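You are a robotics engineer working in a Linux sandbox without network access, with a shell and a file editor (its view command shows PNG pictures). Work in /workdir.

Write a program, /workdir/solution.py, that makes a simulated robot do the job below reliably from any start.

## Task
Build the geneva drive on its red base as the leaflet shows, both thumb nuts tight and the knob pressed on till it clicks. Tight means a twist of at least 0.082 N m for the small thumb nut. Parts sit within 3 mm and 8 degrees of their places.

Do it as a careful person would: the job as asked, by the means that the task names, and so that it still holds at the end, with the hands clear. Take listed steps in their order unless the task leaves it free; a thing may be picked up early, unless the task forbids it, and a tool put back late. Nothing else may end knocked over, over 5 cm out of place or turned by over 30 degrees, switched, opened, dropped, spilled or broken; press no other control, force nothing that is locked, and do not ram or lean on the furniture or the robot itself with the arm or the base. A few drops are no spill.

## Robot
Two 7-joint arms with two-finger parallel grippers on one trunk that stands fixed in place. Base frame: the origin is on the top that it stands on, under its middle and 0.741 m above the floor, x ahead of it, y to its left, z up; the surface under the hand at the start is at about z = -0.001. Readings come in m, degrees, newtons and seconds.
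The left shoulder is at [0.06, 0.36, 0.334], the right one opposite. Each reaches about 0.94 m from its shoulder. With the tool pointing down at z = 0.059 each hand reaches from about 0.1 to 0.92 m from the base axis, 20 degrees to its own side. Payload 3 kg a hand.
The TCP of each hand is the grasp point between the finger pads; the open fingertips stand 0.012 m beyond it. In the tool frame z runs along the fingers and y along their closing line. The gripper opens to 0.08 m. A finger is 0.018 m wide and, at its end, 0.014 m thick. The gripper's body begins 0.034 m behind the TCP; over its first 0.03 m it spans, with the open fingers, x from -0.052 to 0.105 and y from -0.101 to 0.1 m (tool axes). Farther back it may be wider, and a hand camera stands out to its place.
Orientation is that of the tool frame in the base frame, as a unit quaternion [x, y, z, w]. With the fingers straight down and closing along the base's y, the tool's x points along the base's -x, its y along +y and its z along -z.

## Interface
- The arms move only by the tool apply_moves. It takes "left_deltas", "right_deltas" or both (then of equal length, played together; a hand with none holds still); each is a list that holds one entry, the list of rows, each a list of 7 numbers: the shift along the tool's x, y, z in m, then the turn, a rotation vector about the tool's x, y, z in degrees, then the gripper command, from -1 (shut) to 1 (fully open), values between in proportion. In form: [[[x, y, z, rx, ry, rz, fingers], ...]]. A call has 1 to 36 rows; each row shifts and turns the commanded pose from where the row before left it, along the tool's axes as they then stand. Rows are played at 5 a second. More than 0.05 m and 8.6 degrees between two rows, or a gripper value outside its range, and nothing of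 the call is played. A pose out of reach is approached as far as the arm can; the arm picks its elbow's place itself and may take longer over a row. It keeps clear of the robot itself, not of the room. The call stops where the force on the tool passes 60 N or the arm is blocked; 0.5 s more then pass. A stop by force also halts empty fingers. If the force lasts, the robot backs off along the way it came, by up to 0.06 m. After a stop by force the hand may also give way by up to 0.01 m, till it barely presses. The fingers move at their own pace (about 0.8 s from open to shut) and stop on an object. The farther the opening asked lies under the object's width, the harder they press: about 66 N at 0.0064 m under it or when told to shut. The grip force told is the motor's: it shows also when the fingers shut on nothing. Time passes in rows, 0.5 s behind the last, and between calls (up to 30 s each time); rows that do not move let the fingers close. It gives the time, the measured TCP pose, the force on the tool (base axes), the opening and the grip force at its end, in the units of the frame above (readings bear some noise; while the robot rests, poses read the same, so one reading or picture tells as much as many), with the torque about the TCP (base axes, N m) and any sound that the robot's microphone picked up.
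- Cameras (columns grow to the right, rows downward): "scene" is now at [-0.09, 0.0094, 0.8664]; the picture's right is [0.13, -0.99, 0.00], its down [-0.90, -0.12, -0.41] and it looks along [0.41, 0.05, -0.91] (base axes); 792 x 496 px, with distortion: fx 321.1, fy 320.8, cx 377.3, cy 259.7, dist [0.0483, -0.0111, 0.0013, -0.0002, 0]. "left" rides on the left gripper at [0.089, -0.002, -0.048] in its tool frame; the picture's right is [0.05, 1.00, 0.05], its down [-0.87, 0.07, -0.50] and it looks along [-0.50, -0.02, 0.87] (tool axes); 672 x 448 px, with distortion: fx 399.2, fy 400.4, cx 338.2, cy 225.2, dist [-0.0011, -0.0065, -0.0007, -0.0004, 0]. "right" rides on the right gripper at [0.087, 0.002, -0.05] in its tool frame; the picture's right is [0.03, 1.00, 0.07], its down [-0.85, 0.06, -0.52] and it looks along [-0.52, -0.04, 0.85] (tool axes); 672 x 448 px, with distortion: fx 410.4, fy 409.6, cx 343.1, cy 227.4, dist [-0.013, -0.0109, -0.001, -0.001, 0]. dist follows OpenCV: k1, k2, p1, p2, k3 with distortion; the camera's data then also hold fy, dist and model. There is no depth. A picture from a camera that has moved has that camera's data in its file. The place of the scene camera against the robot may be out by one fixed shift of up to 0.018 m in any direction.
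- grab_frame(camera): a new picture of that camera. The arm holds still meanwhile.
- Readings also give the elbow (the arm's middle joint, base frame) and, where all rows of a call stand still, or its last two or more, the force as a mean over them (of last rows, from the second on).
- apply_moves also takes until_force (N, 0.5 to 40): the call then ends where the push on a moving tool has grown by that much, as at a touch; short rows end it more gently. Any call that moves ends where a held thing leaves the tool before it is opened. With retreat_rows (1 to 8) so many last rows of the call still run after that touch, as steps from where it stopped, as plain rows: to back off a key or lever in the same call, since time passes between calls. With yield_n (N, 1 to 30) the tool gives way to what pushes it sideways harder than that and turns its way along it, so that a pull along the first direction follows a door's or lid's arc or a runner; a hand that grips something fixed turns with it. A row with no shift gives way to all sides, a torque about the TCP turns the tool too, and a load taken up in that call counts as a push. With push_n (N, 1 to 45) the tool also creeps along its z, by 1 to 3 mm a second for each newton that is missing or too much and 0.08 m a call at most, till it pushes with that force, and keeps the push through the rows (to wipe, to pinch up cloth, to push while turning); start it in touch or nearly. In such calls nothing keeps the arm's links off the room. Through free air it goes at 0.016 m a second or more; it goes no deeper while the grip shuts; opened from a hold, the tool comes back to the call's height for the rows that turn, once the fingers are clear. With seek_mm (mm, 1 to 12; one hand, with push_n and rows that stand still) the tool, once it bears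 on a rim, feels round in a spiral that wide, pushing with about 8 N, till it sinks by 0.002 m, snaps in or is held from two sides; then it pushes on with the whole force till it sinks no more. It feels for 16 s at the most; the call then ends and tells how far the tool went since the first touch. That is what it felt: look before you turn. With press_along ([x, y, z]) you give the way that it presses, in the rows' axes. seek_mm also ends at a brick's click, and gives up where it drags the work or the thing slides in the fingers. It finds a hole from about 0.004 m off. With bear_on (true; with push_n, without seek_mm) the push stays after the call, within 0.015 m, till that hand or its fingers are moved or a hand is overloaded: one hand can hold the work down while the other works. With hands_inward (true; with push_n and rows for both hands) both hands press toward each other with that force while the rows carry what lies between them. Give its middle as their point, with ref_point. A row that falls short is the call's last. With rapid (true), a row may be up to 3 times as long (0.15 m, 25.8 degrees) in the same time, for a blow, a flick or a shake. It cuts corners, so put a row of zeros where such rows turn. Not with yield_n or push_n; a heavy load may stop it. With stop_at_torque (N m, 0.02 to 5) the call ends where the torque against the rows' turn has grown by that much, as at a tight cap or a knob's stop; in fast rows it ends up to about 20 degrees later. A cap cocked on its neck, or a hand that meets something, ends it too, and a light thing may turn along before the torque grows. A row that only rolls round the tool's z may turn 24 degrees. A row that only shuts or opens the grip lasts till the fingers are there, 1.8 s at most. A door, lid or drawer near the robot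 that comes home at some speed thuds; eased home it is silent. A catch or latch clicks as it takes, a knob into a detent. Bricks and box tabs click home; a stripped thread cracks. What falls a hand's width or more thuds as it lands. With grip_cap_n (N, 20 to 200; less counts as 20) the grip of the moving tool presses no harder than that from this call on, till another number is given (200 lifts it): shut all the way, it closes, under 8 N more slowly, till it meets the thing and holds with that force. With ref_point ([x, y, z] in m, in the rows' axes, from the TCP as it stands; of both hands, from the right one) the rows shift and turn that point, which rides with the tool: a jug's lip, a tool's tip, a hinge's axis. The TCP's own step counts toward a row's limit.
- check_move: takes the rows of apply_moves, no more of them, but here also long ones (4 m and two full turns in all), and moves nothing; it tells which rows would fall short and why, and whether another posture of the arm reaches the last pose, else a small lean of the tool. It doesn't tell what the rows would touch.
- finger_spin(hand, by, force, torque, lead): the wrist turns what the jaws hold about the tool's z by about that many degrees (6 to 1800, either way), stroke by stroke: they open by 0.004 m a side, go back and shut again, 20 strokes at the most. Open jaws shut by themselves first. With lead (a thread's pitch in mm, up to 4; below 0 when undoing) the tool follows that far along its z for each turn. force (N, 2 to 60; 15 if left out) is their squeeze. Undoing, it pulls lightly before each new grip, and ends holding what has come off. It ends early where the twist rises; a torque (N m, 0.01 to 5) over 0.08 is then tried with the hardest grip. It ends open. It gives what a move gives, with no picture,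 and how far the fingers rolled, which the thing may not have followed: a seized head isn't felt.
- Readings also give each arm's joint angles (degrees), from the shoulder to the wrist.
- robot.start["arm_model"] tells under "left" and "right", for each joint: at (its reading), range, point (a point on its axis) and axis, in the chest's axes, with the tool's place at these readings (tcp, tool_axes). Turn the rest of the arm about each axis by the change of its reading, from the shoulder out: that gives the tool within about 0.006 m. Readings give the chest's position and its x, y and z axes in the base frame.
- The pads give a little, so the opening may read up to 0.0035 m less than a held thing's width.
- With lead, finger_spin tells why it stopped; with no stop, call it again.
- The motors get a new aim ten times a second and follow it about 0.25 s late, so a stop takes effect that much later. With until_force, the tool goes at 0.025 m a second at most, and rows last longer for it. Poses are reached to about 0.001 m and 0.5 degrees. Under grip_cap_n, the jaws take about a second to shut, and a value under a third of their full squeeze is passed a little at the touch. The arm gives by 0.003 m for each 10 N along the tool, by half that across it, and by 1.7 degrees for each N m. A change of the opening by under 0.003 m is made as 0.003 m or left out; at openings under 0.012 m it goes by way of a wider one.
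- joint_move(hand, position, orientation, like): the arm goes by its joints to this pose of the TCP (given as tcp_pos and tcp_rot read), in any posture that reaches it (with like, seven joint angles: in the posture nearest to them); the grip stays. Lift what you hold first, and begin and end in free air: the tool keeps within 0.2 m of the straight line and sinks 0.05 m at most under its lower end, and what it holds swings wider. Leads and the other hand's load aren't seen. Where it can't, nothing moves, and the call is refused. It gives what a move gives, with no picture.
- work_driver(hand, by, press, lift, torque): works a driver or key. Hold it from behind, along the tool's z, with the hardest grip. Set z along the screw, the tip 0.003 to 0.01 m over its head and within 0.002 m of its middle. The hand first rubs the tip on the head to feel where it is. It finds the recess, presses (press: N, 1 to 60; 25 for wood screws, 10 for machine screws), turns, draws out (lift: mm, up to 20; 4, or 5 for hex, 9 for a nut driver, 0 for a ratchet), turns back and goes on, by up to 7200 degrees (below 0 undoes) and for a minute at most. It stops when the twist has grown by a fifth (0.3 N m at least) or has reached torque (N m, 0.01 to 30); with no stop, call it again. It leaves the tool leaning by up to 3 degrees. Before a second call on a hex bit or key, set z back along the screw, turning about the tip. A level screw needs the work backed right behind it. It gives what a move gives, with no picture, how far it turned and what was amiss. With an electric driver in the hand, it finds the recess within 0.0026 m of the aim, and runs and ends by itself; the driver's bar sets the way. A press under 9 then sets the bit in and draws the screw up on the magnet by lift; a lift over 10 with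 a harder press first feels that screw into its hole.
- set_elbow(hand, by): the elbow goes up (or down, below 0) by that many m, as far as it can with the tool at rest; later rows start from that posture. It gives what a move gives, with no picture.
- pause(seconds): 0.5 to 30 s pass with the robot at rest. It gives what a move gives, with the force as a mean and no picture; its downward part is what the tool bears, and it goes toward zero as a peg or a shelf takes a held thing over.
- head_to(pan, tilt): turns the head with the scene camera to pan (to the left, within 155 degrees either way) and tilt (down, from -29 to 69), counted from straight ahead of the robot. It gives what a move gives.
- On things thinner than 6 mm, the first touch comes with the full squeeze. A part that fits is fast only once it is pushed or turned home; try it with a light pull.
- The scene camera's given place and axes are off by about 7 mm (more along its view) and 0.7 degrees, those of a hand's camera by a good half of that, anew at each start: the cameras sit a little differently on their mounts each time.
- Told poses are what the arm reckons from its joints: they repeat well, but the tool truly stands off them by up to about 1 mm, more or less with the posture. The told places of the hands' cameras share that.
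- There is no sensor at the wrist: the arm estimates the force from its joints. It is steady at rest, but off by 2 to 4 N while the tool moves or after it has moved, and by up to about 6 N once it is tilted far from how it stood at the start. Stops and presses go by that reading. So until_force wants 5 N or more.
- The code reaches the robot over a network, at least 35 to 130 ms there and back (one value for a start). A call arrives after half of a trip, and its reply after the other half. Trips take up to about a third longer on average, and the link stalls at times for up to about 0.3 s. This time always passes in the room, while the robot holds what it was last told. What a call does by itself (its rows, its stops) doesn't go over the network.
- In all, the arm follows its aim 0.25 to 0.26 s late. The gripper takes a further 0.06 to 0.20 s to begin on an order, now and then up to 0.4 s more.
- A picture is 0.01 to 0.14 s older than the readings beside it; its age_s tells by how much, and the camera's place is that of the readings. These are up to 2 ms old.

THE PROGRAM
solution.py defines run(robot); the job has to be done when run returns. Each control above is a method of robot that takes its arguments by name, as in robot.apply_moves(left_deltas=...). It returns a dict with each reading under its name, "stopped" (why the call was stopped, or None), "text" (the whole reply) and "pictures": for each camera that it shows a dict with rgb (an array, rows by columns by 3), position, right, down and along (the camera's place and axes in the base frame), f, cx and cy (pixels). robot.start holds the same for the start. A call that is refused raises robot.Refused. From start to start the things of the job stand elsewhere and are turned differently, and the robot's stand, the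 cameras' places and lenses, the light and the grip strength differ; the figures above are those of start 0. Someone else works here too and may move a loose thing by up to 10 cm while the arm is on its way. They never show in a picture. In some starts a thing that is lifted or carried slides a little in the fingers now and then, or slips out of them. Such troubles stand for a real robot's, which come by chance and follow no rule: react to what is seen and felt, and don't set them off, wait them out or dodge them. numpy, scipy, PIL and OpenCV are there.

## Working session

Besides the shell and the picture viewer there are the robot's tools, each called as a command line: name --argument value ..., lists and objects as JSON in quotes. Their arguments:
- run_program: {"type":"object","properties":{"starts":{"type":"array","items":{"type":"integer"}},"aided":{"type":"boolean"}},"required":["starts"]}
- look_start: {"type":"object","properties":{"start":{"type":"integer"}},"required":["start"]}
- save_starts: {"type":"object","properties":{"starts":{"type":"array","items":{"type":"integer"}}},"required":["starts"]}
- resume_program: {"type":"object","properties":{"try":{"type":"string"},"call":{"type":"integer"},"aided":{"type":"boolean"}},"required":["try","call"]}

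Start 0 reads:
time: 0.0
left_tcp_pos: [0.5659, 0.3971, 0.2698]
left_tcp_rot: [0.001, 1.0, 0.0, -0.001]
left_contact_force: [0.0, 0.0, 0.0]
left_ft_torque: [0.0, 0.0, 0.0]
left_finger_gap: 0.08
left_grasp_force: 0.1
left_joint angles: [-3.1, -2.5, -1.1, 131.3, -0.1, 51.2, -4.2]
left_elbow: [0.128, 0.3651, 0.6529]
right_tcp_pos: [0.4831, -0.0404, 0.3582]
right_tcp_rot: [0.0, 1.0, 0.0, 0.001]
right_contact_force: [0.1, 0.0, 0.0]
right_ft_torque: [-0.01, 0.02, -0.01]
right_finger_gap: 0.08
right_grasp_force: 0.0
right_joint angles: [30.9, -4.1, 6.1, 119.4, 0.4, 64.5, 36.7]
right_elbow: [0.1058, -0.3221, 0.6551]
chest position: [-0.0001, 0.0001, 0.3342]
chest axes: [[1.0, -0.0005, 0.0], [0.0005, 1.0, 0.0], [0.0, 0.0, 1.0]]
head pan, tilt: [7.6, 65.7]
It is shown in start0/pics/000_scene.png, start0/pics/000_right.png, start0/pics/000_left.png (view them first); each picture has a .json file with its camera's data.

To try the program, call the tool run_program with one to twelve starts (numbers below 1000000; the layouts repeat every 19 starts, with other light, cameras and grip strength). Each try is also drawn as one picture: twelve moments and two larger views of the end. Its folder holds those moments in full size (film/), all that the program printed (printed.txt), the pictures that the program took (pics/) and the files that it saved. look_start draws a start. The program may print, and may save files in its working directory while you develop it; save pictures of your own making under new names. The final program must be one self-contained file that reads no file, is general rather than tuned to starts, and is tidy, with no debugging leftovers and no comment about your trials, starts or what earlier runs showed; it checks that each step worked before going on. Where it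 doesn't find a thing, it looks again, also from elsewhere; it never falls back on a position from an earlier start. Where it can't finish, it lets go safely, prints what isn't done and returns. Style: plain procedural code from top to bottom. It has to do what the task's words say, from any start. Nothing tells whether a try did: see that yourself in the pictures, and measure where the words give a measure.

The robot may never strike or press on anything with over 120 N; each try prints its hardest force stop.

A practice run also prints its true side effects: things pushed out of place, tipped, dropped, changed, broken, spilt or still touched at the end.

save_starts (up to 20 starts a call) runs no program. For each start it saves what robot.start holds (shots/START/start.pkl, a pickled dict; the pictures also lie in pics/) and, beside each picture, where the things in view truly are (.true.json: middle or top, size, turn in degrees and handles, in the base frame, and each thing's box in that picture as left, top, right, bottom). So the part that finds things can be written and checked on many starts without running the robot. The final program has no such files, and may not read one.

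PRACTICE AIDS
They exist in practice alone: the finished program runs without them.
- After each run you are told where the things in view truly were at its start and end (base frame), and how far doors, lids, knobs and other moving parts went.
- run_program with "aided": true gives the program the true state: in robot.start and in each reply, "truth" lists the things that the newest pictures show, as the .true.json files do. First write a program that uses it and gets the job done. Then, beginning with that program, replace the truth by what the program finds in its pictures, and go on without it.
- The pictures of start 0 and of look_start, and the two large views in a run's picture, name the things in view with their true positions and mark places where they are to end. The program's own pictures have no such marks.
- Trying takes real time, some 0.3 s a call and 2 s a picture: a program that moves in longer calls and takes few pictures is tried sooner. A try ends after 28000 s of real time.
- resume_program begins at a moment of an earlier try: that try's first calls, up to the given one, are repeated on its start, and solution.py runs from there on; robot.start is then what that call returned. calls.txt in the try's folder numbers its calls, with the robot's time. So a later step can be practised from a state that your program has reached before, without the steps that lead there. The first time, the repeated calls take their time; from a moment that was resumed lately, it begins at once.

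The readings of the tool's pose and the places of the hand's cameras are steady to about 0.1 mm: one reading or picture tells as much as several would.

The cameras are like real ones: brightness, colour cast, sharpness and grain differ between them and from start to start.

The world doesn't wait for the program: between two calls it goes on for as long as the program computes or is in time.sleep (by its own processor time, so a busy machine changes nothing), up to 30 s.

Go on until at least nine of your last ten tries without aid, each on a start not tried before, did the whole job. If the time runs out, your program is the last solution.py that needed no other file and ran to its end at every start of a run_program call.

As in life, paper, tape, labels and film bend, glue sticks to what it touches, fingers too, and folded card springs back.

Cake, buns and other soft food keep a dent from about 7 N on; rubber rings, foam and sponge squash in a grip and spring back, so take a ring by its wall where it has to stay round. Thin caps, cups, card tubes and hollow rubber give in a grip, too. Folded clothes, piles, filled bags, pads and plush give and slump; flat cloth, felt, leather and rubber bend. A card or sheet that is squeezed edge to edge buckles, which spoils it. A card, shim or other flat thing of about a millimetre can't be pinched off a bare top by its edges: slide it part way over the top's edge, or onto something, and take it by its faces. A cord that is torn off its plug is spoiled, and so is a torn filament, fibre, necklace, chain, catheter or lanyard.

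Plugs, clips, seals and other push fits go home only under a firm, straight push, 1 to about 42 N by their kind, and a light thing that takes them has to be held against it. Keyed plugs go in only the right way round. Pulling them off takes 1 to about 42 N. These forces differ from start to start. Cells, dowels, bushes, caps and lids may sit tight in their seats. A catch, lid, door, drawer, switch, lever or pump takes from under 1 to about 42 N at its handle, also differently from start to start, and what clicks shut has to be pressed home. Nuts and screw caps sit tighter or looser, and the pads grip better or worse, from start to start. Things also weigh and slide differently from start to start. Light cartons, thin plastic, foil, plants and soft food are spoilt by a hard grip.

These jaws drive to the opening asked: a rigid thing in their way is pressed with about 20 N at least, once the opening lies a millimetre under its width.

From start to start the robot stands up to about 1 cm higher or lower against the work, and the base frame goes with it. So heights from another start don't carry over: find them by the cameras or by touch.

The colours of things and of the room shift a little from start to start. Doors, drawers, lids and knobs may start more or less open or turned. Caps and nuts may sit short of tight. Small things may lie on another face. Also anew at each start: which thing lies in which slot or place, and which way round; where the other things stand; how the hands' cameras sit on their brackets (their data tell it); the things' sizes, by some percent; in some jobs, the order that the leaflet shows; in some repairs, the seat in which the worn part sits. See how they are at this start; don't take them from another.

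```bash
cd /workdir; ls -laR . | head -50; cat start0/pics/*.json; nproc; python3 -c "import cv2, scipy, numpy; print(cv2.__version__, scipy.__version__, numpy.__version__)"
```

```text
.:
total 16
drwxr-xr-x  4 agent agent 4096 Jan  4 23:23 .
drwxr-xr-x 22 root  root  4096 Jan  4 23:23 ..
drwxr-xr-x  2 agent agent 4096 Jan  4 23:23 pics
drwxr-xr-x  3 agent agent 4096 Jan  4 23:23 start0

./pics:
total 8
drwxr-xr-x 2 agent agent 4096 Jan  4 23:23 .
drwxr-xr-x 4 agent agent 4096 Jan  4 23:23 ..

./start0:
total 12
drwxr-xr-x 3 agent agent 4096 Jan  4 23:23 .
drwxr-xr-x 4 agent agent 4096 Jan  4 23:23 ..
drwxr-xr-x 2 agent agent 4096 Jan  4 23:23 pics

./start0/pics:
total 1356
drwxr-xr-x 2 agent agent   4096 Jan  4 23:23 .
drwxr-xr-x 3 agent agent   4096 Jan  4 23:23 ..
-rw-r--r-- 1 agent agent    279 Jan  1  1970 000_left.json
-rw-r--r-- 1 agent agent 338777 Jan  1  1970 000_left.png
-rw-r--r-- 1 agent agent    277 Jan  1  1970 000_right.json
-rw-r--r-- 1 agent agent 444257 Jan  1  1970 000_right.png
-rw-r--r-- 1 agent agent    276 Jan  1  1970 000_scene.json
-rw-r--r-- 1 agent agent 579540 Jan  1  1970 000_scene.png
{"position": [0.4772, 0.3961, 0.3179], "right": [-0.0506, 0.9974, -0.0507], "down": [0.8657, 0.0691, 0.4958], "along": [0.498, -0.0189, -0.867], "f": 399.2, "cx": 338.2, "cy": 225.2, "fy": 400.4, "dist": [-0.0011, -0.0065, -0.0007, -0.0004, 0], "model": "radial", "age_s": 0.021}{"position": [0.3965, -0.0389, 0.408], "right": [-0.0309, 0.997, -0.0708], "down": [0.8532, 0.0632, 0.5178], "along": [0.5208, -0.0444, -0.8525], "f": 410.4, "cx": 343.1, "cy": 227.4, "fy": 409.6, "dist": [-0.013, -0.0109, -0.001, -0.001, 0], "model": "radial", "age_s": 0.019}{"position": [-0.09, 0.0094, 0.8664], "right": [0.1325, -0.9912, 0.0], "down": [-0.9034, -0.1208, -0.4114], "along":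 [0.4077, 0.0545, -0.9115], "f": 321.1, "cx": 377.3, "cy": 259.7, "fy": 320.8, "dist": [0.0483, -0.0111, 0.0013, -0.0002, 0], "model": "radial", "age_s": 0.043}2
4.12.0 1.16.1 2.3.5
```

View /workdir/start0/pics/000_scene.png

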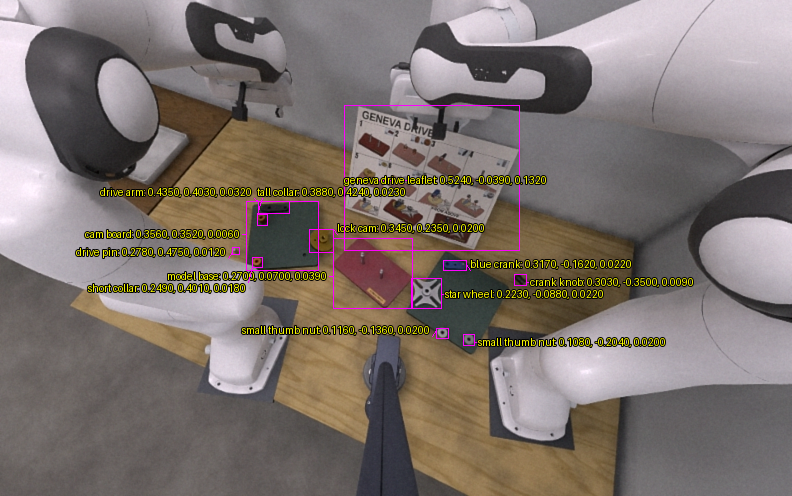

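View /workdir/start0/pics/000_right.png

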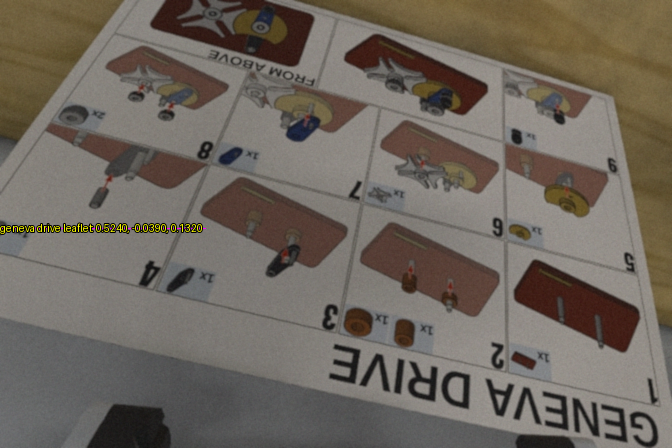

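View /workdir/start0/pics/000_left.png

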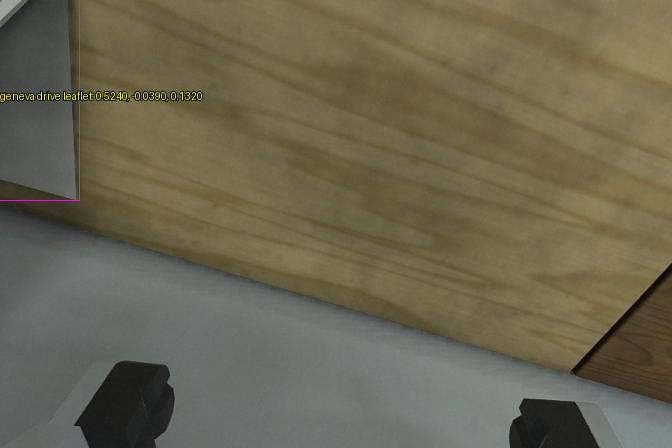

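save_starts --starts '[0,1,2,3,4,5,6,7,8,9,10,11,12,13,14,15,16,17,18]'

```text
shots/0: start.pkl, pics/000_scene.true.json, pics/000_right.true.json, pics/000_left.true.json
shots/1: start.pkl, pics/000_scene.true.json, pics/000_right.true.json, pics/000_left.true.json
shots/2: start.pkl, pics/000_scene.true.json, pics/000_right.true.json, pics/000_left.true.json
shots/3: start.pkl, pics/000_scene.true.json, pics/000_right.true.json, pics/000_left.true.json
shots/4: start.pkl, pics/000_scene.true.json, pics/000_right.true.json, pics/000_left.true.json
shots/5: start.pkl, pics/000_scene.true.json, pics/000_right.true.json, pics/000_left.true.json
shots/6: start.pkl, pics/000_scene.true.json, pics/000_right.true.json, pics/000_left.true.json
shots/7: start.pkl, pics/000_scene.true.json, pics/000_right.true.json, pics/000_left.true.json
shots/8: start.pkl, pics/000_scene.true.json, pics/000_right.true.json, pics/000_left.true.json
shots/9: start.pkl, pics/000_scene.true.json, pics/000_right.true.json, pics/000_left.true.json
shots/10: start.pkl, pics/000_scene.true.json, pics/000_right.true.json, pics/000_left.true.json
shots/11: start.pkl, pics/000_scene.true.json, pics/000_right.true.json, pics/000_left.true.json
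shots/12: start.pkl, pics/000_scene.true.json, pics/000_right.true.json, pics/000_left.true.json
shots/13: start.pkl, pics/000_scene.true.json, pics/000_right.true.json, pics/000_left.true.json
shots/14: start.pkl, pics/000_scene.true.json, pics/000_right.true.json, pics/000_left.true.json
shots/15: start.pkl, pics/000_scene.true.json, pics/000_right.true.json, pics/000_left.true.json
shots/16: start.pkl, pics/000_scene.true.json, pics/000_right.true.json, pics/000_left.true.json
shots/17: start.pkl, pics/000_scene.true.json, pics/000_right.true.json, pics/000_left.true.json
shots/18: start.pkl, pics/000_scene.true.json, pics/000_right.true.json, pics/000_left.true.json
```

```bash
cd /workdir; ls -R shots/0; cat shots/0/pics/000_scene.true.json; python3 -c "
import pickle
d=pickle.load(open('shots/0/start.pkl','rb'))
for k,v in d.items():
    if k=='pictures':
        for c,p in v.items(): print(c,{a:(b if a!='rgb' else b.shape) for a,b in p.items()})
    else: print(k,':',v)
"
```

```text
shots/0:
pics
start.pkl

shots/0/pics:
000_left.json
000_left.png
000_left.true.json
000_right.json
000_right.png
000_right.true.json
000_scene.json
000_scene.png
000_scene.true.json
{"time_s": 0.0, "things": [{"name": "model base", "centre": [0.27, 0.07, 0.039], "size": [0.204, 0.122, 0.079], "yaw": -123.0, "tilt": 0, "foot_top_z": [-0.001, 0.079], "box": [333, 238, 412, 308]}, {"name": "short collar", "centre": [0.249, 0.401, 0.018], "size": [0.024, 0.024, 0.012], "yaw": 180.0, "tilt": 0, "foot_top_z": [0.012, 0.024], "box": [252, 257, 262, 267]}, {"name": "tall collar", "centre": [0.388, 0.424, 0.023], "size": [0.022, 0.022, 0.023], "yaw": 64.0, "tilt": 0, "foot_top_z": [0.012, 0.035], "box": [257, 214, 267, 225]}, {"name": "drive arm", "centre": [0.435, 0.403, 0.032], "size": [0.087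, 0.026, 0.041], "yaw": -82.0, "tilt": 0, "foot_top_z": [0.012, 0.052], "box": [258, 201, 289, 213]}, {"name": "drive pin", "centre": [0.278, 0.475, 0.012], "size": [0.01, 0.01, 0.026], "yaw": -114.0, "tilt": 0, "foot_top_z": [-0.001, 0.025], "box": [232, 247, 239, 254]}, {"name": "lock cam", "centre": [0.345, 0.235, 0.02], "size": [0.064, 0.075, 0.022], "yaw": -67.0, "tilt": 16, "foot_top_z": [-0.001, 0.042], "box": [309, 229, 333, 252]}, {"name": "star wheel", "centre": [0.223, -0.088, 0.022], "size": [0.083, 0.083, 0.02], "yaw": 3.0, "tilt": 0, "foot_top_z": [0.012, 0.032], "box": [411, 278, 441, 308]}, {"name": "blue crank", "centre": [0.317, -0.162, 0.022], "size": [0.064, 0.024, 0.02], "yaw": 92.0, "tilt": 0, "foot_top_z": [0.012, 0.032], "box": [443, 260, 466, 270]}, {"name": "small thumb nut", "centre": [0.116, -0.136, 0.02], "size": [0.027, 0.027, 0.017], "yaw": -13.0, "tilt": 0, "foot_top_z": [0.012, 0.029], "box": [436, 328, 448, 338]}, {"name": "small thumb nut", "centre": [0.108, -0.204, 0.02], "size": [0.027, 0.027, 0.017], "yaw": 107.0, "tilt": 0, "foot_top_z": [0.012, 0.029], "box": [463, 334, 474, 345]}, {"name": "crank knob", "centre": [0.303, -0.35, 0.009], "size": [0.019, 0.019, 0.031], "yaw": 137.0, "tilt": 88, "foot_top_z": [-0.003, 0.021], "box": [514, 274, 526, 285]}, {"name": "geneva drive leaflet", "centre": [0.524, -0.039, 0.132], "size": [0.42, 0.193, 0.265], "yaw": -103.0, "tilt": 0, "foot_top_z": [-0.001, 0.265], "box": [344, 105, 519, 250]}, {"name": "cam board", "centre": [0.356, 0.352, 0.006], "size": [0.204, 0.224, 0.012], "yaw": -78.0, "tilt": 0, "foot_top_z": [-0.001, 0.012], "box": [246, 201, 318, 270]}]}stopped : None
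text : time: 0.0
left_tcp_pos: [0.5659, 0.3971, 0.2698]
left_tcp_rot: [0.001, 1.0, 0.0, -0.001]
left_contact_force: [0.0, 0.0, 0.0]
left_ft_torque: [0.0, 0.0, 0.0]
left_finger_gap: 0.08
left_grasp_force: 0.1
left_joint angles: [-3.1, -2.5, -1.1, 131.3, -0.1, 51.2, -4.2]
left_elbow: [0.128, 0.3651, 0.6529]
right_tcp_pos: [0.4831, -0.0404, 0.3582]
right_tcp_rot: [0.0, 1.0, 0.0, 0.001]
right_contact_force: [0.1, 0.0, 0.0]
right_ft_torque: [-0.01, 0.02, -0.01]
right_finger_gap: 0.08
right_grasp_force: 0.0
right_joint angles: [30.9, -4.1, 6.1, 119.4, 0.4, 64.5, 36.7]
right_elbow: [0.1058, -0.3221, 0.6551]
chest position: [-0.0001, 0.0001, 0.3342]
chest axes: [[1.0, -0.0005, 0.0], [0.0005, 1.0, 0.0], [0.0, 0.0, 1.0]]
head pan, tilt: [7.6, 65.7]
time : 0.0
left_tcp_pos : [0.5659, 0.3971, 0.2698]
left_tcp_rot : [0.001, 1.0, 0.0, -0.001]
left_contact_force : [0.0, 0.0, 0.0]
left_ft_torque : [0.0, 0.0, 0.0]
left_finger_gap : 0.08
left_grasp_force : 0.1
left_joint angles : [-3.1, -2.5, -1.1, 131.3, -0.1, 51.2, -4.2]
left_elbow : [0.128, 0.3651, 0.6529]
right_tcp_pos : [0.4831, -0.0404, 0.3582]
right_tcp_rot : [0.0, 1.0, 0.0, 0.001]
right_contact_force : [0.1, 0.0, 0.0]
right_ft_torque : [-0.01, 0.02, -0.01]
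right_finger_gap : 0.08
right_grasp_force : 0.0
right_joint angles : [30.9, -4.1, 6.1, 119.4, 0.4, 64.5, 36.7]
right_elbow : [0.1058, -0.3221, 0.6551]
chest position : [-0.0001, 0.0001, 0.3342]
chest axes : [[1.0, -0.0005, 0.0], [0.0005, 1.0, 0.0], [0.0, 0.0, 1.0]]
head pan, tilt : [7.6, 65.7]
scene {'position': array([-0.09  ,  0.0094,  0.8664]), 'right': array([ 0.1325, -0.9912,  0.    ]), 'down': array([-0.9034, -0.1208, -0.4114]), 'along': array([ 0.4077,  0.0545, -0.9115]), 'f': 321.1, 'cx': 377.3, 'cy': 259.7, 'fy': 320.8, 'dist': array([ 0.0483, -0.0111,  0.0013, -0.0002,  0.    ]), 'model': 'radial', 'age_s': 0.043, 'rgb': (496, 792, 3)}
right {'position': array([ 0.3965, -0.0389,  0.408 ]), 'right': array([-0.0309,  0.997 , -0.0708]), 'down': array([0.8532, 0.0632, 0.5178]), 'along': array([ 0.5208, -0.0444, -0.8525]), 'f': 410.4, 'cx': 343.1, 'cy': 227.4, 'fy': 409.6, 'dist': array([-0.013 , -0.0109, -0.001 , -0.001 ,  0.    ]), 'model': 'radial', 'age_s': 0.019, 'rgb': (448, 672, 3)}
left {'position': array([0.4772, 0.3961, 0.3179]), 'right': array([-0.0506,  0.9974, -0.0507]), 'down': array([0.8657, 0.0691, 0.4958]), 'along': array([ 0.498 , -0.0189, -0.867 ]), 'f': 399.2, 'cx': 338.2, 'cy': 225.2, 'fy': 400.4, 'dist': array([-0.0011, -0.0065, -0.0007, -0.0004,  0.    ]), 'model': 'radial', 'age_s': 0.021, 'rgb': (448, 672, 3)}
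arm_model : {'left': {'at': [-3.11, -2.53, -1.1, 131.35, -0.1, 51.22, -4.2], 'range': [[-164.0, 164.0], [-99.0, 99.0], [-164.0, 164.0], [6.0, 174.0], [-164.0, 164.0], [-33.0, 179.0], [-209.0, 119.0]], 'point': [[0.06, 0.36, 0.0], [0.06, 0.36, 0.0], [0.0461, 0.3592, 0.3157], [0.1283, 0.3653, 0.3194], [0.4782, 0.3909, 0.1429], [0.4782, 0.3909, 0.1429], [0.5659, 0.3973, 0.0358]], 'axis': [[0.0, 0.0, -1.0], [-0.0542, 0.9985, 0.0], [0.044, 0.0024, -0.999], [-0.0734, 0.9973, -0.0008], [-0.777, -0.0566, 0.6269], [-0.0723, 0.9974, 0.0005], [0.0009, -0.0004, 1.0]], 'slides': [False, False, False, False, False, False, False], 'tcp': [0.5658, 0.3973, -0.0642], 'tool_axes': [[-1.0, 0.0009, 0.0009], [0.0009, 1.0, 0.0004], [-0.0009, 0.0004, -1.0]]}, 'right': {'at': [30.89, -4.09, 6.07, 119.44, 0.41, 64.54, 36.74], 'range': [[-164.0, 164.0], [-99.0, 99.0], [-164.0, 164.0], [6.0, 174.0], [-164.0, 164.0], [-33.0, 179.0], [-209.0, 119.0]], 'point': [[0.06, -0.36, 0.0], [0.06, -0.36, 0.0], [0.0407, -0.3716, 0.3152], [0.1064, -0.3221, 0.3211], [0.4124, -0.0928, 0.2311], [0.4124, -0.0928, 0.2311], [0.4831, -0.0401, 0.1242]], 'axis': [[0.0, 0.0, 1.0], [-0.5135, 0.8581, 0.0], [-0.0611, -0.0366, 0.9975], [-0.601, 0.7992, -0.0075], [0.7241, 0.5405, -0.4285], [-0.5986, 0.8011, -0.001], [0.0018, 0.0001, -1.0]], 'slides': [False, False, False, False, False, False, False], 'tcp': [0.4833, -0.0401, 0.0242], 'tool_axes': [[-1.0, -0.0005, -0.0018], [-0.0005, 1.0, 0.0001], [0.0018, 0.0001, -1.0]]}}
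```

```bash
cd /workdir; mkdir -p dev; python3 -c "
import pickle,cv2,numpy as np
ims=[]
for s in range(19):
    d=pickle.load(open(f'shots/{s}/start.pkl','rb'))
    im=d['pictures']['scene']['rgb'][:,:,::-1].copy()
    cv2.putText(im,str(s),(10,30),0,1,(0,255,255),2)
    ims.append(im)
    print(s,d['left_tcp_pos'],d['left_tcp_rot'],d['right_tcp_pos'],d['right_tcp_rot'],d.get('head pan, tilt'),d['pictures']['scene']['position'],im.shape)
ims.append(ims[0]*0)
for k in range(5):
    a=ims[4*k:4*k+4]
    cv2.imwrite(f'dev/m{k}.png',np.vstack([np.hstack(a[:2]),np.hstack(a[2:])]))
"
```

```text
0 [0.5659, 0.3971, 0.2698] [0.001, 1.0, 0.0, -0.001] [0.4831, -0.0404, 0.3582] [0.0, 1.0, 0.0, 0.001] [7.6, 65.7] [-0.09    0.0094  0.8664] (496, 792, 3)
1 [0.5219, 0.1086, 0.3228] [0.0, 1.0, 0.0, 0.0] [0.5158, -0.2937, 0.3534] [0.0, 1.0, 0.0, 0.0] [10.6, 64.2] [-0.0881  0.0134  0.8683] (496, 792, 3)
2 [0.5486, 0.2004, 0.3388] [0.0, 1.0, 0.0, 0.001] [0.4846, -0.2788, 0.2614] [0.0, 1.0, 0.0, -0.001] [-0.2, 62.7] [-8.450e-02 -2.000e-04  8.702e-01] (496, 792, 3)
3 [0.5997, 0.2424, 0.2959] [0.0, 1.0, 0.0, 0.0] [0.4853, -0.1975, 0.3397] [0.0, 1.0, 0.0, 0.001] [3.8, 64.0] [-0.0868  0.0049  0.8685] (496, 792, 3)
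4 [0.5749, 0.2305, 0.2942] [0.0, 1.0, -0.001, 0.0] [0.6482, -0.2608, 0.2478] [-0.001, 1.0, 0.0, 0.0] [5.6, 62.3] [-0.0843  0.0074  0.8707] (496, 792, 3)
5 [0.6043, -0.0326, 0.3618] [0.0, 1.0, 0.0, 0.0] [0.4014, -0.4431, 0.3668] [0.0, 1.0, 0.0, 0.0] [4.3, 68.4] [-0.0943  0.005   0.8632] (496, 792, 3)
6 [0.4958, 0.2895, 0.2706] [0.0, 1.0, 0.0, 0.0] [0.6101, -0.2167, 0.3074] [-0.001, 1.0, -0.001, 0.001] [4.0, 64.7] [-0.0879  0.005   0.8677] (496, 792, 3)
7 [0.627, 0.2844, 0.2941] [0.0, 1.0, 0.0, 0.0] [0.499, -0.2752, 0.3026] [0.0, 1.0, 0.0, 0.0] [8.4, 63.3] [-0.0863  0.011   0.8695] (496, 792, 3)
8 [0.4673, 0.1316, 0.2546] [-0.001, 1.0, 0.0, 0.0] [0.5134, -0.29, 0.3463] [0.0, 1.0, 0.0, -0.001] [-6.8, 65.3] [-0.0892 -0.0084  0.867 ] (496, 792, 3)
9 [0.553, 0.0875, 0.3462] [-0.001, 1.0, 0.0, 0.0] [0.6015, -0.3146, 0.31] [0.0, 1.0, 0.0, 0.0] [0.9, 64.7] [-0.0878  0.0012  0.8676] (496, 792, 3)
10 [0.4629, 0.1452, 0.3475] [0.0, 1.0, 0.0, 0.0] [0.4663, -0.3098, 0.2988] [0.0, 1.0, 0.0, 0.0] [13.2, 67.9] [-0.095   0.0153  0.8637] (496, 792, 3)
11 [0.5019, 0.3452, 0.3551] [0.0, 1.0, 0.001, 0.0] [0.4762, -0.0941, 0.3558] [0.0, 1.0, 0.0, 0.0] [2.1, 67.1] [-0.0918  0.0024  0.8647] (496, 792, 3)
12 [0.6118, 0.1037, 0.325] [0.0, 1.0, 0.0, 0.0] [0.4948, -0.4047, 0.3316] [-0.001, 1.0, -0.001, 0.002] [-7.2, 63.5] [-0.0865 -0.0094  0.8692] (496, 792, 3)
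13 [0.5295, 0.2936, 0.3141] [0.0, 1.0, 0.0, 0.0] [0.5831, -0.2998, 0.331] [0.0, 1.0, 0.0, 0.0] [1.4, 64.8] [-0.0879  0.0018  0.8676] (496, 792, 3)
14 [0.558, -0.0439, 0.3233] [0.0, 1.0, 0.0, 0.0] [0.3096, -0.4387, 0.3174] [0.0, 1.0, 0.0, 0.0] [-12.7, 63.8] [-0.0881 -0.0162  0.8688] (496, 792, 3)
15 [0.5765, 0.3122, 0.2737] [0.0, 1.0, 0.0, 0.0] [0.4923, -0.2462, 0.3007] [-0.001, 1.0, 0.0, 0.0] [9.7, 64.0] [-0.0876  0.0124  0.8686] (496, 792, 3)
16 [0.5046, 0.2418, 0.259] [0.0, 1.0, 0.0, 0.0] [0.4618, -0.1486, 0.2998] [0.0, 1.0, 0.0, 0.0] [-4.6, 63.7] [-0.0864 -0.0059  0.8689] (496, 792, 3)
17 [0.6337, 0.2856, 0.2882] [0.0, 1.0, 0.0, 0.0] [0.5062, -0.1874, 0.3246] [0.0, 1.0, 0.0, 0.001] [14.8, 67.2] [-0.0942  0.0174  0.8646] (496, 792, 3)
18 [0.4922, 0.3224, 0.2623] [0.0, 1.0, 0.0, 0.0] [0.6373, -0.1961, 0.3192] [0.0, 1.0, 0.0, 0.0] [4.4, 65.4] [-0.0892  0.0054  0.8668] (496, 792, 3)
```

View /workdir/dev/m0.png

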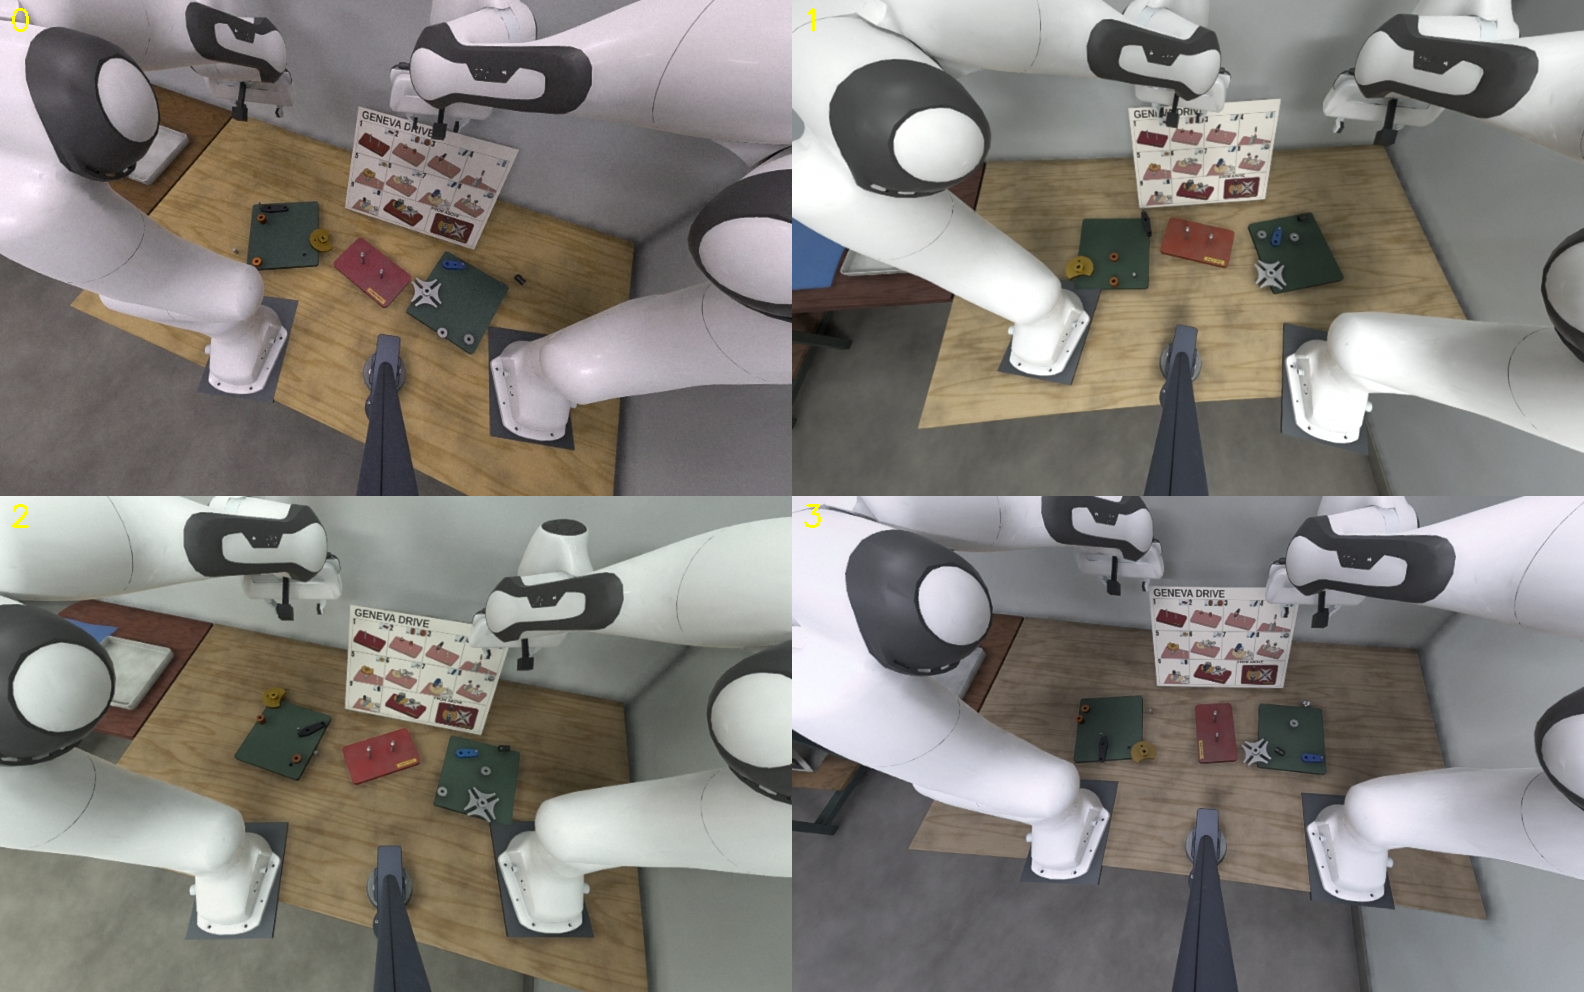

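View /workdir/dev/m1.png

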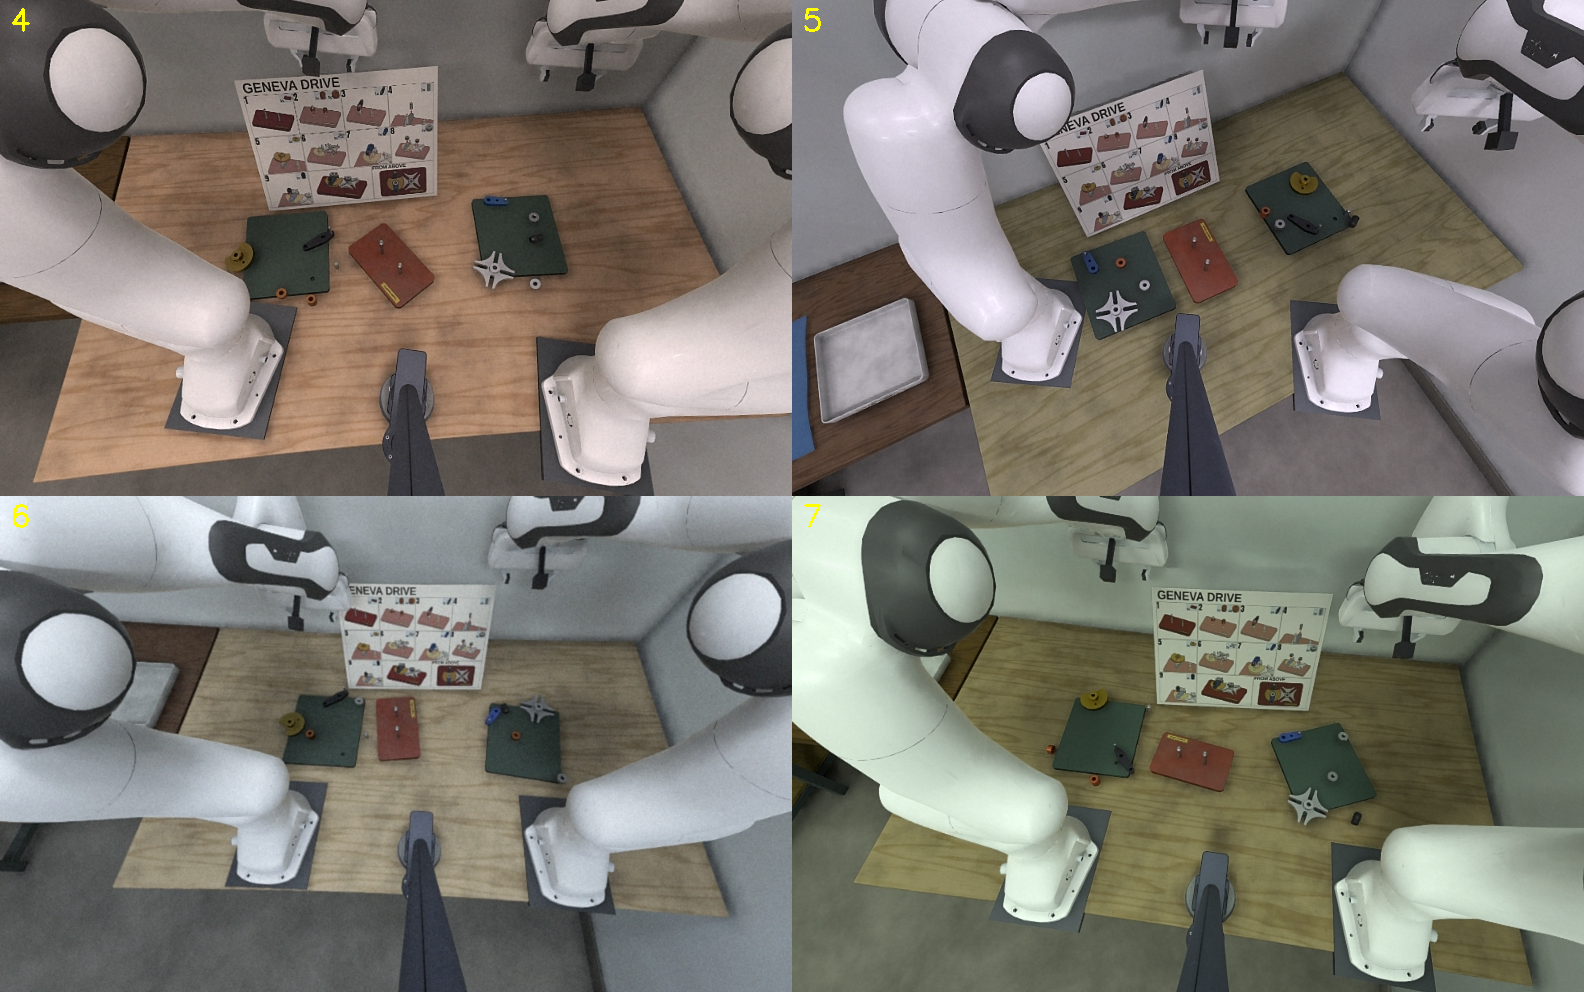

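```bash
cd /workdir; python3 -c "
import json
for s in range(19):
    T={}
    for c in ['scene','left','right']:
        for t in json.load(open(f'shots/{s}/pics/000_{c}.true.json'))['things']:
            T[(t['name'],tuple(t['centre']))]=t
    print('--',s)
    if s<5:
      for t in T.values(): print('  ',t['name'],t['centre'],t['size'],t['yaw'],t['tilt'],t['foot_top_z'])
    else:
      print('; '.join(f\"{t['name'][:11]} {t['centre'][0]:.2f},{t['centre'][1]:.2f} z{t['foot_top_z'][0]*1000:.0f}\"+(f\" T{t['tilt']}\" if t['tilt'] else '') for t in T.values()))
"
```

```text
-- 0
   model base [0.27, 0.07, 0.039] [0.204, 0.122, 0.079] -123.0 0 [-0.001, 0.079]
   short collar [0.249, 0.401, 0.018] [0.024, 0.024, 0.012] 180.0 0 [0.012, 0.024]
   tall collar [0.388, 0.424, 0.023] [0.022, 0.022, 0.023] 64.0 0 [0.012, 0.035]
   drive arm [0.435, 0.403, 0.032] [0.087, 0.026, 0.041] -82.0 0 [0.012, 0.052]
   drive pin [0.278, 0.475, 0.012] [0.01, 0.01, 0.026] -114.0 0 [-0.001, 0.025]
   lock cam [0.345, 0.235, 0.02] [0.064, 0.075, 0.022] -67.0 16 [-0.001, 0.042]
   star wheel [0.223, -0.088, 0.022] [0.083, 0.083, 0.02] 3.0 0 [0.012, 0.032]
   blue crank [0.317, -0.162, 0.022] [0.064, 0.024, 0.02] 92.0 0 [0.012, 0.032]
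   small thumb nut [0.116, -0.136, 0.02] [0.027, 0.027, 0.017] -13.0 0 [0.012, 0.029]
   small thumb nut [0.108, -0.204, 0.02] [0.027, 0.027, 0.017] 107.0 0 [0.012, 0.029]
   crank knob [0.303, -0.35, 0.009] [0.019, 0.019, 0.031] 137.0 88 [-0.003, 0.021]
   geneva drive leaflet [0.524, -0.039, 0.132] [0.42, 0.193, 0.265] -103.0 0 [-0.001, 0.265]
   cam board [0.356, 0.352, 0.006] [0.204, 0.224, 0.012] -78.0 0 [-0.001, 0.012]
-- 1
   model base [0.358, 0.011, 0.032] [0.213, 0.128, 0.083] -93.0 0 [-0.009, 0.074]
   short collar [0.252, 0.249, 0.01] [0.026, 0.026, 0.013] -133.0 0 [0.004, 0.016]
   tall collar [0.174, 0.226, 0.016] [0.023, 0.023, 0.025] -81.0 0 [0.004, 0.028]
   drive arm [0.385, 0.181, 0.025] [0.091, 0.027, 0.043] -153.0 0 [0.004, 0.046]
   drive pin [0.208, 0.175, 0.009] [0.011, 0.011, 0.027] -2.0 0 [-0.004, 0.023]
   lock cam [0.202, 0.339, 0.015] [0.067, 0.078, 0.023] -160.0 0 [0.004, 0.027]
   star wheel [0.288, -0.213, 0.014] [0.086, 0.086, 0.021] 98.0 0 [0.004, 0.025]
   blue crank [0.419, -0.226, 0.014] [0.067, 0.025, 0.021] 171.0 0 [0.004, 0.025]
   small thumb nut [0.422, -0.275, 0.013] [0.028, 0.028, 0.018] -167.0 0 [0.004, 0.022]
   small thumb nut [0.411, -0.179, 0.013] [0.028, 0.028, 0.018] 35.0 0 [0.004, 0.022]
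   crank knob [0.501, -0.303, 0.013] [0.02, 0.02, 0.033] -154.0 89 [-0.001, 0.028]
   geneva drive leaflet [0.597, 0.045, 0.123] [0.42, 0.193, 0.265] -74.0 0 [-0.009, 0.256]
   star board [0.385, -0.281, -0.003] [0.213, 0.234, 0.013] -66.0 0 [-0.009, 0.004]
   cam board [0.273, 0.257, -0.003] [0.213, 0.234, 0.013] -78.0 0 [-0.009, 0.004]
-- 2
   model base [0.351, 0.02, 0.03] [0.203, 0.122, 0.079] -71.0 0 [-0.01, 0.069]
   short collar [0.335, 0.258, 0.009] [0.024, 0.024, 0.012] -49.0 0 [0.003, 0.015]
   tall collar [0.464, 0.377, 0.014] [0.022, 0.022, 0.023] 96.0 0 [0.003, 0.026]
   drive arm [0.434, 0.225, 0.023] [0.087, 0.025, 0.041] -62.0 0 [0.003, 0.043]
   drive pin [0.354, 0.205, 0.003] [0.01, 0.01, 0.025] -174.0 0 [-0.01, 0.016]
   lock cam [0.549, 0.356, 0.014] [0.063, 0.075, 0.022] -102.0 0 [0.003, 0.025]
   star wheel [0.2, -0.243, 0.013] [0.082, 0.082, 0.02] -109.0 0 [0.003, 0.023]
   blue crank [0.351, -0.225, 0.013] [0.064, 0.024, 0.02] 92.0 0 [0.003, 0.023]
   small thumb nut [0.292, -0.266, 0.011] [0.026, 0.026, 0.017] 152.0 0 [0.003, 0.02]
   small thumb nut [0.232, -0.142, 0.011] [0.026, 0.026, 0.017] 29.0 0 [0.003, 0.02]
   crank knob [0.366, -0.328, 0.012] [0.019, 0.019, 0.031] 0.0 89 [-0.002, 0.026]
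   geneva drive leaflet [0.562, -0.094, 0.123] [0.42, 0.193, 0.265] -103.0 0 [-0.01, 0.256]
   star board [0.28, -0.248, -0.003] [0.203, 0.223, 0.012] -107.0 0 [-0.01, 0.003]
   cam board [0.415, 0.306, -0.003] [0.203, 0.223, 0.012] -111.0 0 [-0.01, 0.003]
-- 3
   model base [0.33, -0.011, 0.035] [0.197, 0.118, 0.077] -173.0 0 [-0.004, 0.073]
   short collar [0.38, 0.4, 0.014] [0.024, 0.024, 0.012] 34.0 0 [0.008, 0.02]
   tall collar [0.338, 0.406, 0.019] [0.022, 0.022, 0.023] -1.0 0 [0.008, 0.031]
   drive arm [0.249, 0.321, 0.028] [0.084, 0.025, 0.039] -175.0 0 [0.008, 0.048]
   lock cam [0.248, 0.2, 0.018] [0.062, 0.073, 0.022] -157.0 17 [-0.005, 0.04]
   star wheel [0.267, -0.133, 0.017] [0.08, 0.08, 0.02] -173.0 14 [-0.004, 0.037]
   blue crank [0.257, -0.297, 0.018] [0.062, 0.023, 0.02] 89.0 0 [0.008, 0.028]
   small thumb nut [0.448, -0.297, 0.008] [0.026, 0.026, 0.017] -161.0 45 [-0.01, 0.025]
   small thumb nut [0.365, -0.249, 0.017] [0.026, 0.026, 0.017] -103.0 0 [0.008, 0.025]
   crank knob [0.271, -0.203, 0.017] [0.019, 0.019, 0.03] 149.0 89 [0.004, 0.031]
   geneva drive leaflet [0.595, -0.014, 0.129] [0.42, 0.193, 0.265] -88.0 0 [-0.004, 0.262]
   star board [0.327, -0.241, 0.002] [0.197, 0.217, 0.012] -93.0 0 [-0.004, 0.008]
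   cam board [0.326, 0.317, 0.002] [0.197, 0.217, 0.012] -82.0 0 [-0.004, 0.008]
-- 4
   model base [0.286, 0.069, 0.03] [0.191, 0.115, 0.074] -134.0 0 [-0.007, 0.068]
   short collar [0.181, 0.298, 0.011] [0.023, 0.023, 0.011] 12.0 0 [0.005, 0.016]
   tall collar [0.175, 0.231, 0.004] [0.021, 0.021, 0.022] -102.0 0 [-0.007, 0.015]
   drive arm [0.32, 0.245, 0.024] [0.082, 0.024, 0.038] 129.0 0 [0.005, 0.043]
   drive pin [0.264, 0.192, 0.005] [0.01, 0.01, 0.024] 91.0 0 [-0.007, 0.017]
   lock cam [0.252, 0.413, 0.014] [0.06, 0.07, 0.021] 50.0 15 [-0.009, 0.036]
   star wheel [0.296, -0.166, 0.014] [0.077, 0.077, 0.019] 125.0 0 [0.005, 0.024]
   blue crank [0.482, -0.169, 0.014] [0.06, 0.022, 0.019] 91.0 0 [0.005, 0.024]
   small thumb nut [0.279, -0.262, 0.004] [0.025, 0.025, 0.016] -139.0 45 [-0.013, 0.022]
   small thumb nut [0.442, -0.257, 0.013] [0.025, 0.025, 0.016] 170.0 0 [0.005, 0.021]
   crank knob [0.387, -0.262, 0.014] [0.018, 0.018, 0.029] 21.0 89 [0.001, 0.027]
   geneva drive leaflet [0.534, 0.204, 0.126] [0.42, 0.193, 0.265] -76.0 0 [-0.007, 0.259]
   star board [0.4, -0.223, -0.001] [0.191, 0.21, 0.011] -79.0 0 [-0.007, 0.005]
   cam board [0.284, 0.314, -0.001] [0.191, 0.21, 0.011] -77.0 0 [-0.007, 0.005]
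-- 5
model base 0.25,-0.02 z-1; short colla 0.21,0.19 z12; tall collar 0.40,-0.19 z12; drive arm 0.37,-0.30 z12; drive pin 0.41,-0.42 z12; lock cam 0.50,-0.30 z12; star wheel 0.09,0.18 z12; blue crank 0.21,0.27 z12; small thumb 0.15,0.12 z12; small thumb 0.36,-0.23 z12; crank knob 0.39,-0.43 z9 T87; geneva driv 0.48,0.17 z-1; cam board 0.44,-0.29 z-1
-- 6
model base 0.34,0.09 z-4; short colla 0.33,-0.26 z8; tall collar 0.29,0.33 z8; drive arm 0.42,0.28 z8; drive pin 0.30,0.17 z-4; lock cam 0.33,0.39 z8; star wheel 0.42,-0.33 z8; blue crank 0.39,-0.20 z8; small thumb 0.41,0.21 z8; small thumb 0.21,-0.37 z8; crank knob 0.42,-0.24 z6 T88; geneva driv 0.58,0.05 z-4; cam board 0.32,0.29 z-4; star board 0.32,-0.28 z-4
-- 7
model base 0.31,0.09 z-2; short colla 0.29,0.45 z-5 T90; tall collar 0.23,0.32 z-2; drive arm 0.29,0.26 z10; drive pin 0.45,0.23 z-2; lock cam 0.45,0.38 z10; star wheel 0.23,-0.20 z10; blue crank 0.41,-0.16 z10; small thumb 0.43,-0.29 z10; small thumb 0.31,-0.26 z10; crank knob 0.22,-0.32 z-6 T89; star board 0.34,-0.24 z-2; geneva driv 0.59,0.01 z-2; cam board 0.35,0.34 z-2
-- 8
model base 0.28,-0.08 z-3; short colla 0.25,0.21 z8; tall collar 0.22,0.32 z-3; drive arm 0.33,0.11 z-3; drive pin 0.37,0.34 z-3; lock cam 0.38,0.20 z8; star wheel 0.27,-0.24 z8; blue crank 0.40,-0.28 z8; small thumb 0.34,-0.41 z8; small thumb 0.40,-0.40 z8; crank knob 0.37,-0.21 z-7 T89; geneva driv 0.61,-0.07 z-3; cam board 0.30,0.22 z-3; star board 0.37,-0.32 z-3
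-- 9
model base 0.29,-0.01 z-2; short colla 0.39,0.31 z11; tall collar 0.23,0.30 z11; drive arm 0.32,0.16 z11; drive pin 0.26,0.14 z11; lock cam 0.39,0.23 z11; star wheel 0.29,-0.28 z11; blue crank 0.36,-0.36 z11; small thumb 0.47,-0.21 z11; small thumb 0.39,-0.22 z11; crank knob 0.50,-0.25 z-6 T89; geneva driv 0.61,0.04 z-2; star board 0.38,-0.32 z-2; cam board 0.31,0.24 z-2
-- 10
model base 0.24,-0.00 z-4; short colla 0.37,0.22 z7; tall collar 0.21,0.23 z7; drive arm 0.23,0.42 z-5 T12; lock cam 0.32,0.29 z7; star wheel 0.22,-0.17 z7; blue crank 0.19,-0.28 z-5 T26; small thumb 0.39,-0.15 z7; small thumb 0.33,-0.29 z7; crank knob 0.25,-0.28 z3 T89; geneva driv 0.56,0.01 z-4; star board 0.31,-0.24 z-4; cam board 0.31,0.30 z-4
-- 11
model base 0.24,0.11 z-5; short colla 0.44,0.39 z8; tall collar 0.29,-0.19 z8; drive arm 0.43,0.45 z8; drive pin 0.24,0.35 z-5; lock cam 0.33,-0.11 z8; star wheel 0.30,0.43 z8; blue crank 0.40,0.32 z8; small thumb 0.15,-0.24 z8; small thumb 0.22,-0.05 z8; crank knob 0.26,-0.08 z3 T89; geneva driv 0.55,0.04 z-5; star board 0.36,0.37 z-5; cam board 0.22,-0.15 z-5
-- 12
model base 0.34,-0.05 z-10; short colla 0.47,-0.36 z3; tall collar 0.45,0.14 z3; drive arm 0.21,0.20 z3; drive pin 0.43,0.28 z3; lock cam 0.33,0.18 z3; star wheel 0.31,-0.31 z3; blue crank 0.37,-0.38 z3; small thumb 0.41,-0.42 z3; small thumb 0.27,0.20 z3; crank knob 0.32,-0.40 z-2 T89; geneva driv 0.61,0.02 z-10; star board 0.39,-0.33 z-10
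-- 13
model base 0.30,-0.09 z-1; short colla 0.30,-0.36 z12; tall collar 0.23,0.29 z12; drive arm 0.33,0.12 z12; drive pin 0.36,0.34 z-1; lock cam 0.33,0.26 z12; star wheel 0.26,-0.28 z12; blue crank 0.34,-0.31 z12; small thumb 0.26,0.16 z12; small thumb 0.41,-0.20 z12; crank knob 0.43,-0.29 z7 T89; cam board 0.33,0.21 z-1; geneva driv 0.61,-0.02 z-1; star board 0.34,-0.29 z-1
-- 14
model base 0.28,-0.10 z-8; short colla 0.25,0.15 z4; tall collar 0.21,0.20 z4; drive arm 0.20,0.28 z-9 T16; drive pin 0.16,0.09 z-3; lock cam 0.25,0.10 z4; star wheel 0.29,-0.31 z4; blue crank 0.47,-0.36 z4; small thumb 0.33,-0.45 z4; small thumb 0.35,-0.25 z4; crank knob 0.31,-0.40 z-1 T89; geneva driv 0.56,-0.04 z-8; star board 0.35,-0.34 z-8
-- 15
model base 0.36,0.06 z-7; short colla 0.30,0.32 z5; tall collar 0.47,0.39 z5; drive arm 0.42,0.38 z5; drive pin 0.31,0.24 z-2; lock cam 0.49,0.32 z5; star wheel 0.32,-0.15 z5; blue crank 0.42,-0.18 z5; small thumb 0.39,-0.36 z5; small thumb 0.20,-0.28 z5; crank knob 0.41,-0.23 z1 T89; geneva driv 0.64,0.10 z-7; cam board 0.39,0.31 z-7; star board 0.31,-0.25 z-7
-- 16
model base 0.29,0.03 z-9; short colla 0.48,0.17 z3; tall collar 0.40,0.21 z3; drive arm 0.31,0.22 z3; drive pin 0.43,0.38 z-9; lock cam 0.52,0.26 z3; star wheel 0.26,-0.17 z3; blue crank 0.42,-0.17 z-12 T30; small thumb 0.40,-0.24 z3; small thumb 0.38,-0.32 z3; crank knob 0.32,-0.27 z-2 T89; cam board 0.41,0.24 z-9; geneva driv 0.60,-0.02 z-9; star board 0.29,-0.25 z-9
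-- 17
model base 0.35,0.02 z-10; short colla 0.37,-0.27 z3; tall collar 0.37,0.36 z3; drive arm 0.26,0.30 z3; drive pin 0.36,0.21 z-10; lock cam 0.26,0.38 z3; star wheel 0.34,-0.15 z3; blue crank 0.41,-0.17 z3; small thumb 0.20,-0.27 z-13 T90; small thumb 0.32,0.41 z3; crank knob 0.45,-0.28 z0 T88; geneva driv 0.62,0.01 z-10; star board 0.35,-0.21 z-10; cam board 0.35,0.35 z-10
-- 18
model base 0.27,0.11 z-7; short colla 0.28,-0.09 z6; tall collar 0.21,-0.23 z6; drive arm 0.23,-0.16 z6; drive pin 0.39,-0.26 z6; lock cam 0.35,-0.12 z6; star wheel 0.29,0.39 z6; blue crank 0.39,0.43 z6; small thumb 0.39,0.38 z6; small thumb 0.42,-0.20 z-10 T90; crank knob 0.27,-0.27 z1 T88; geneva driv 0.58,0.19 z-7; star board 0.34,0.36 z-7
```

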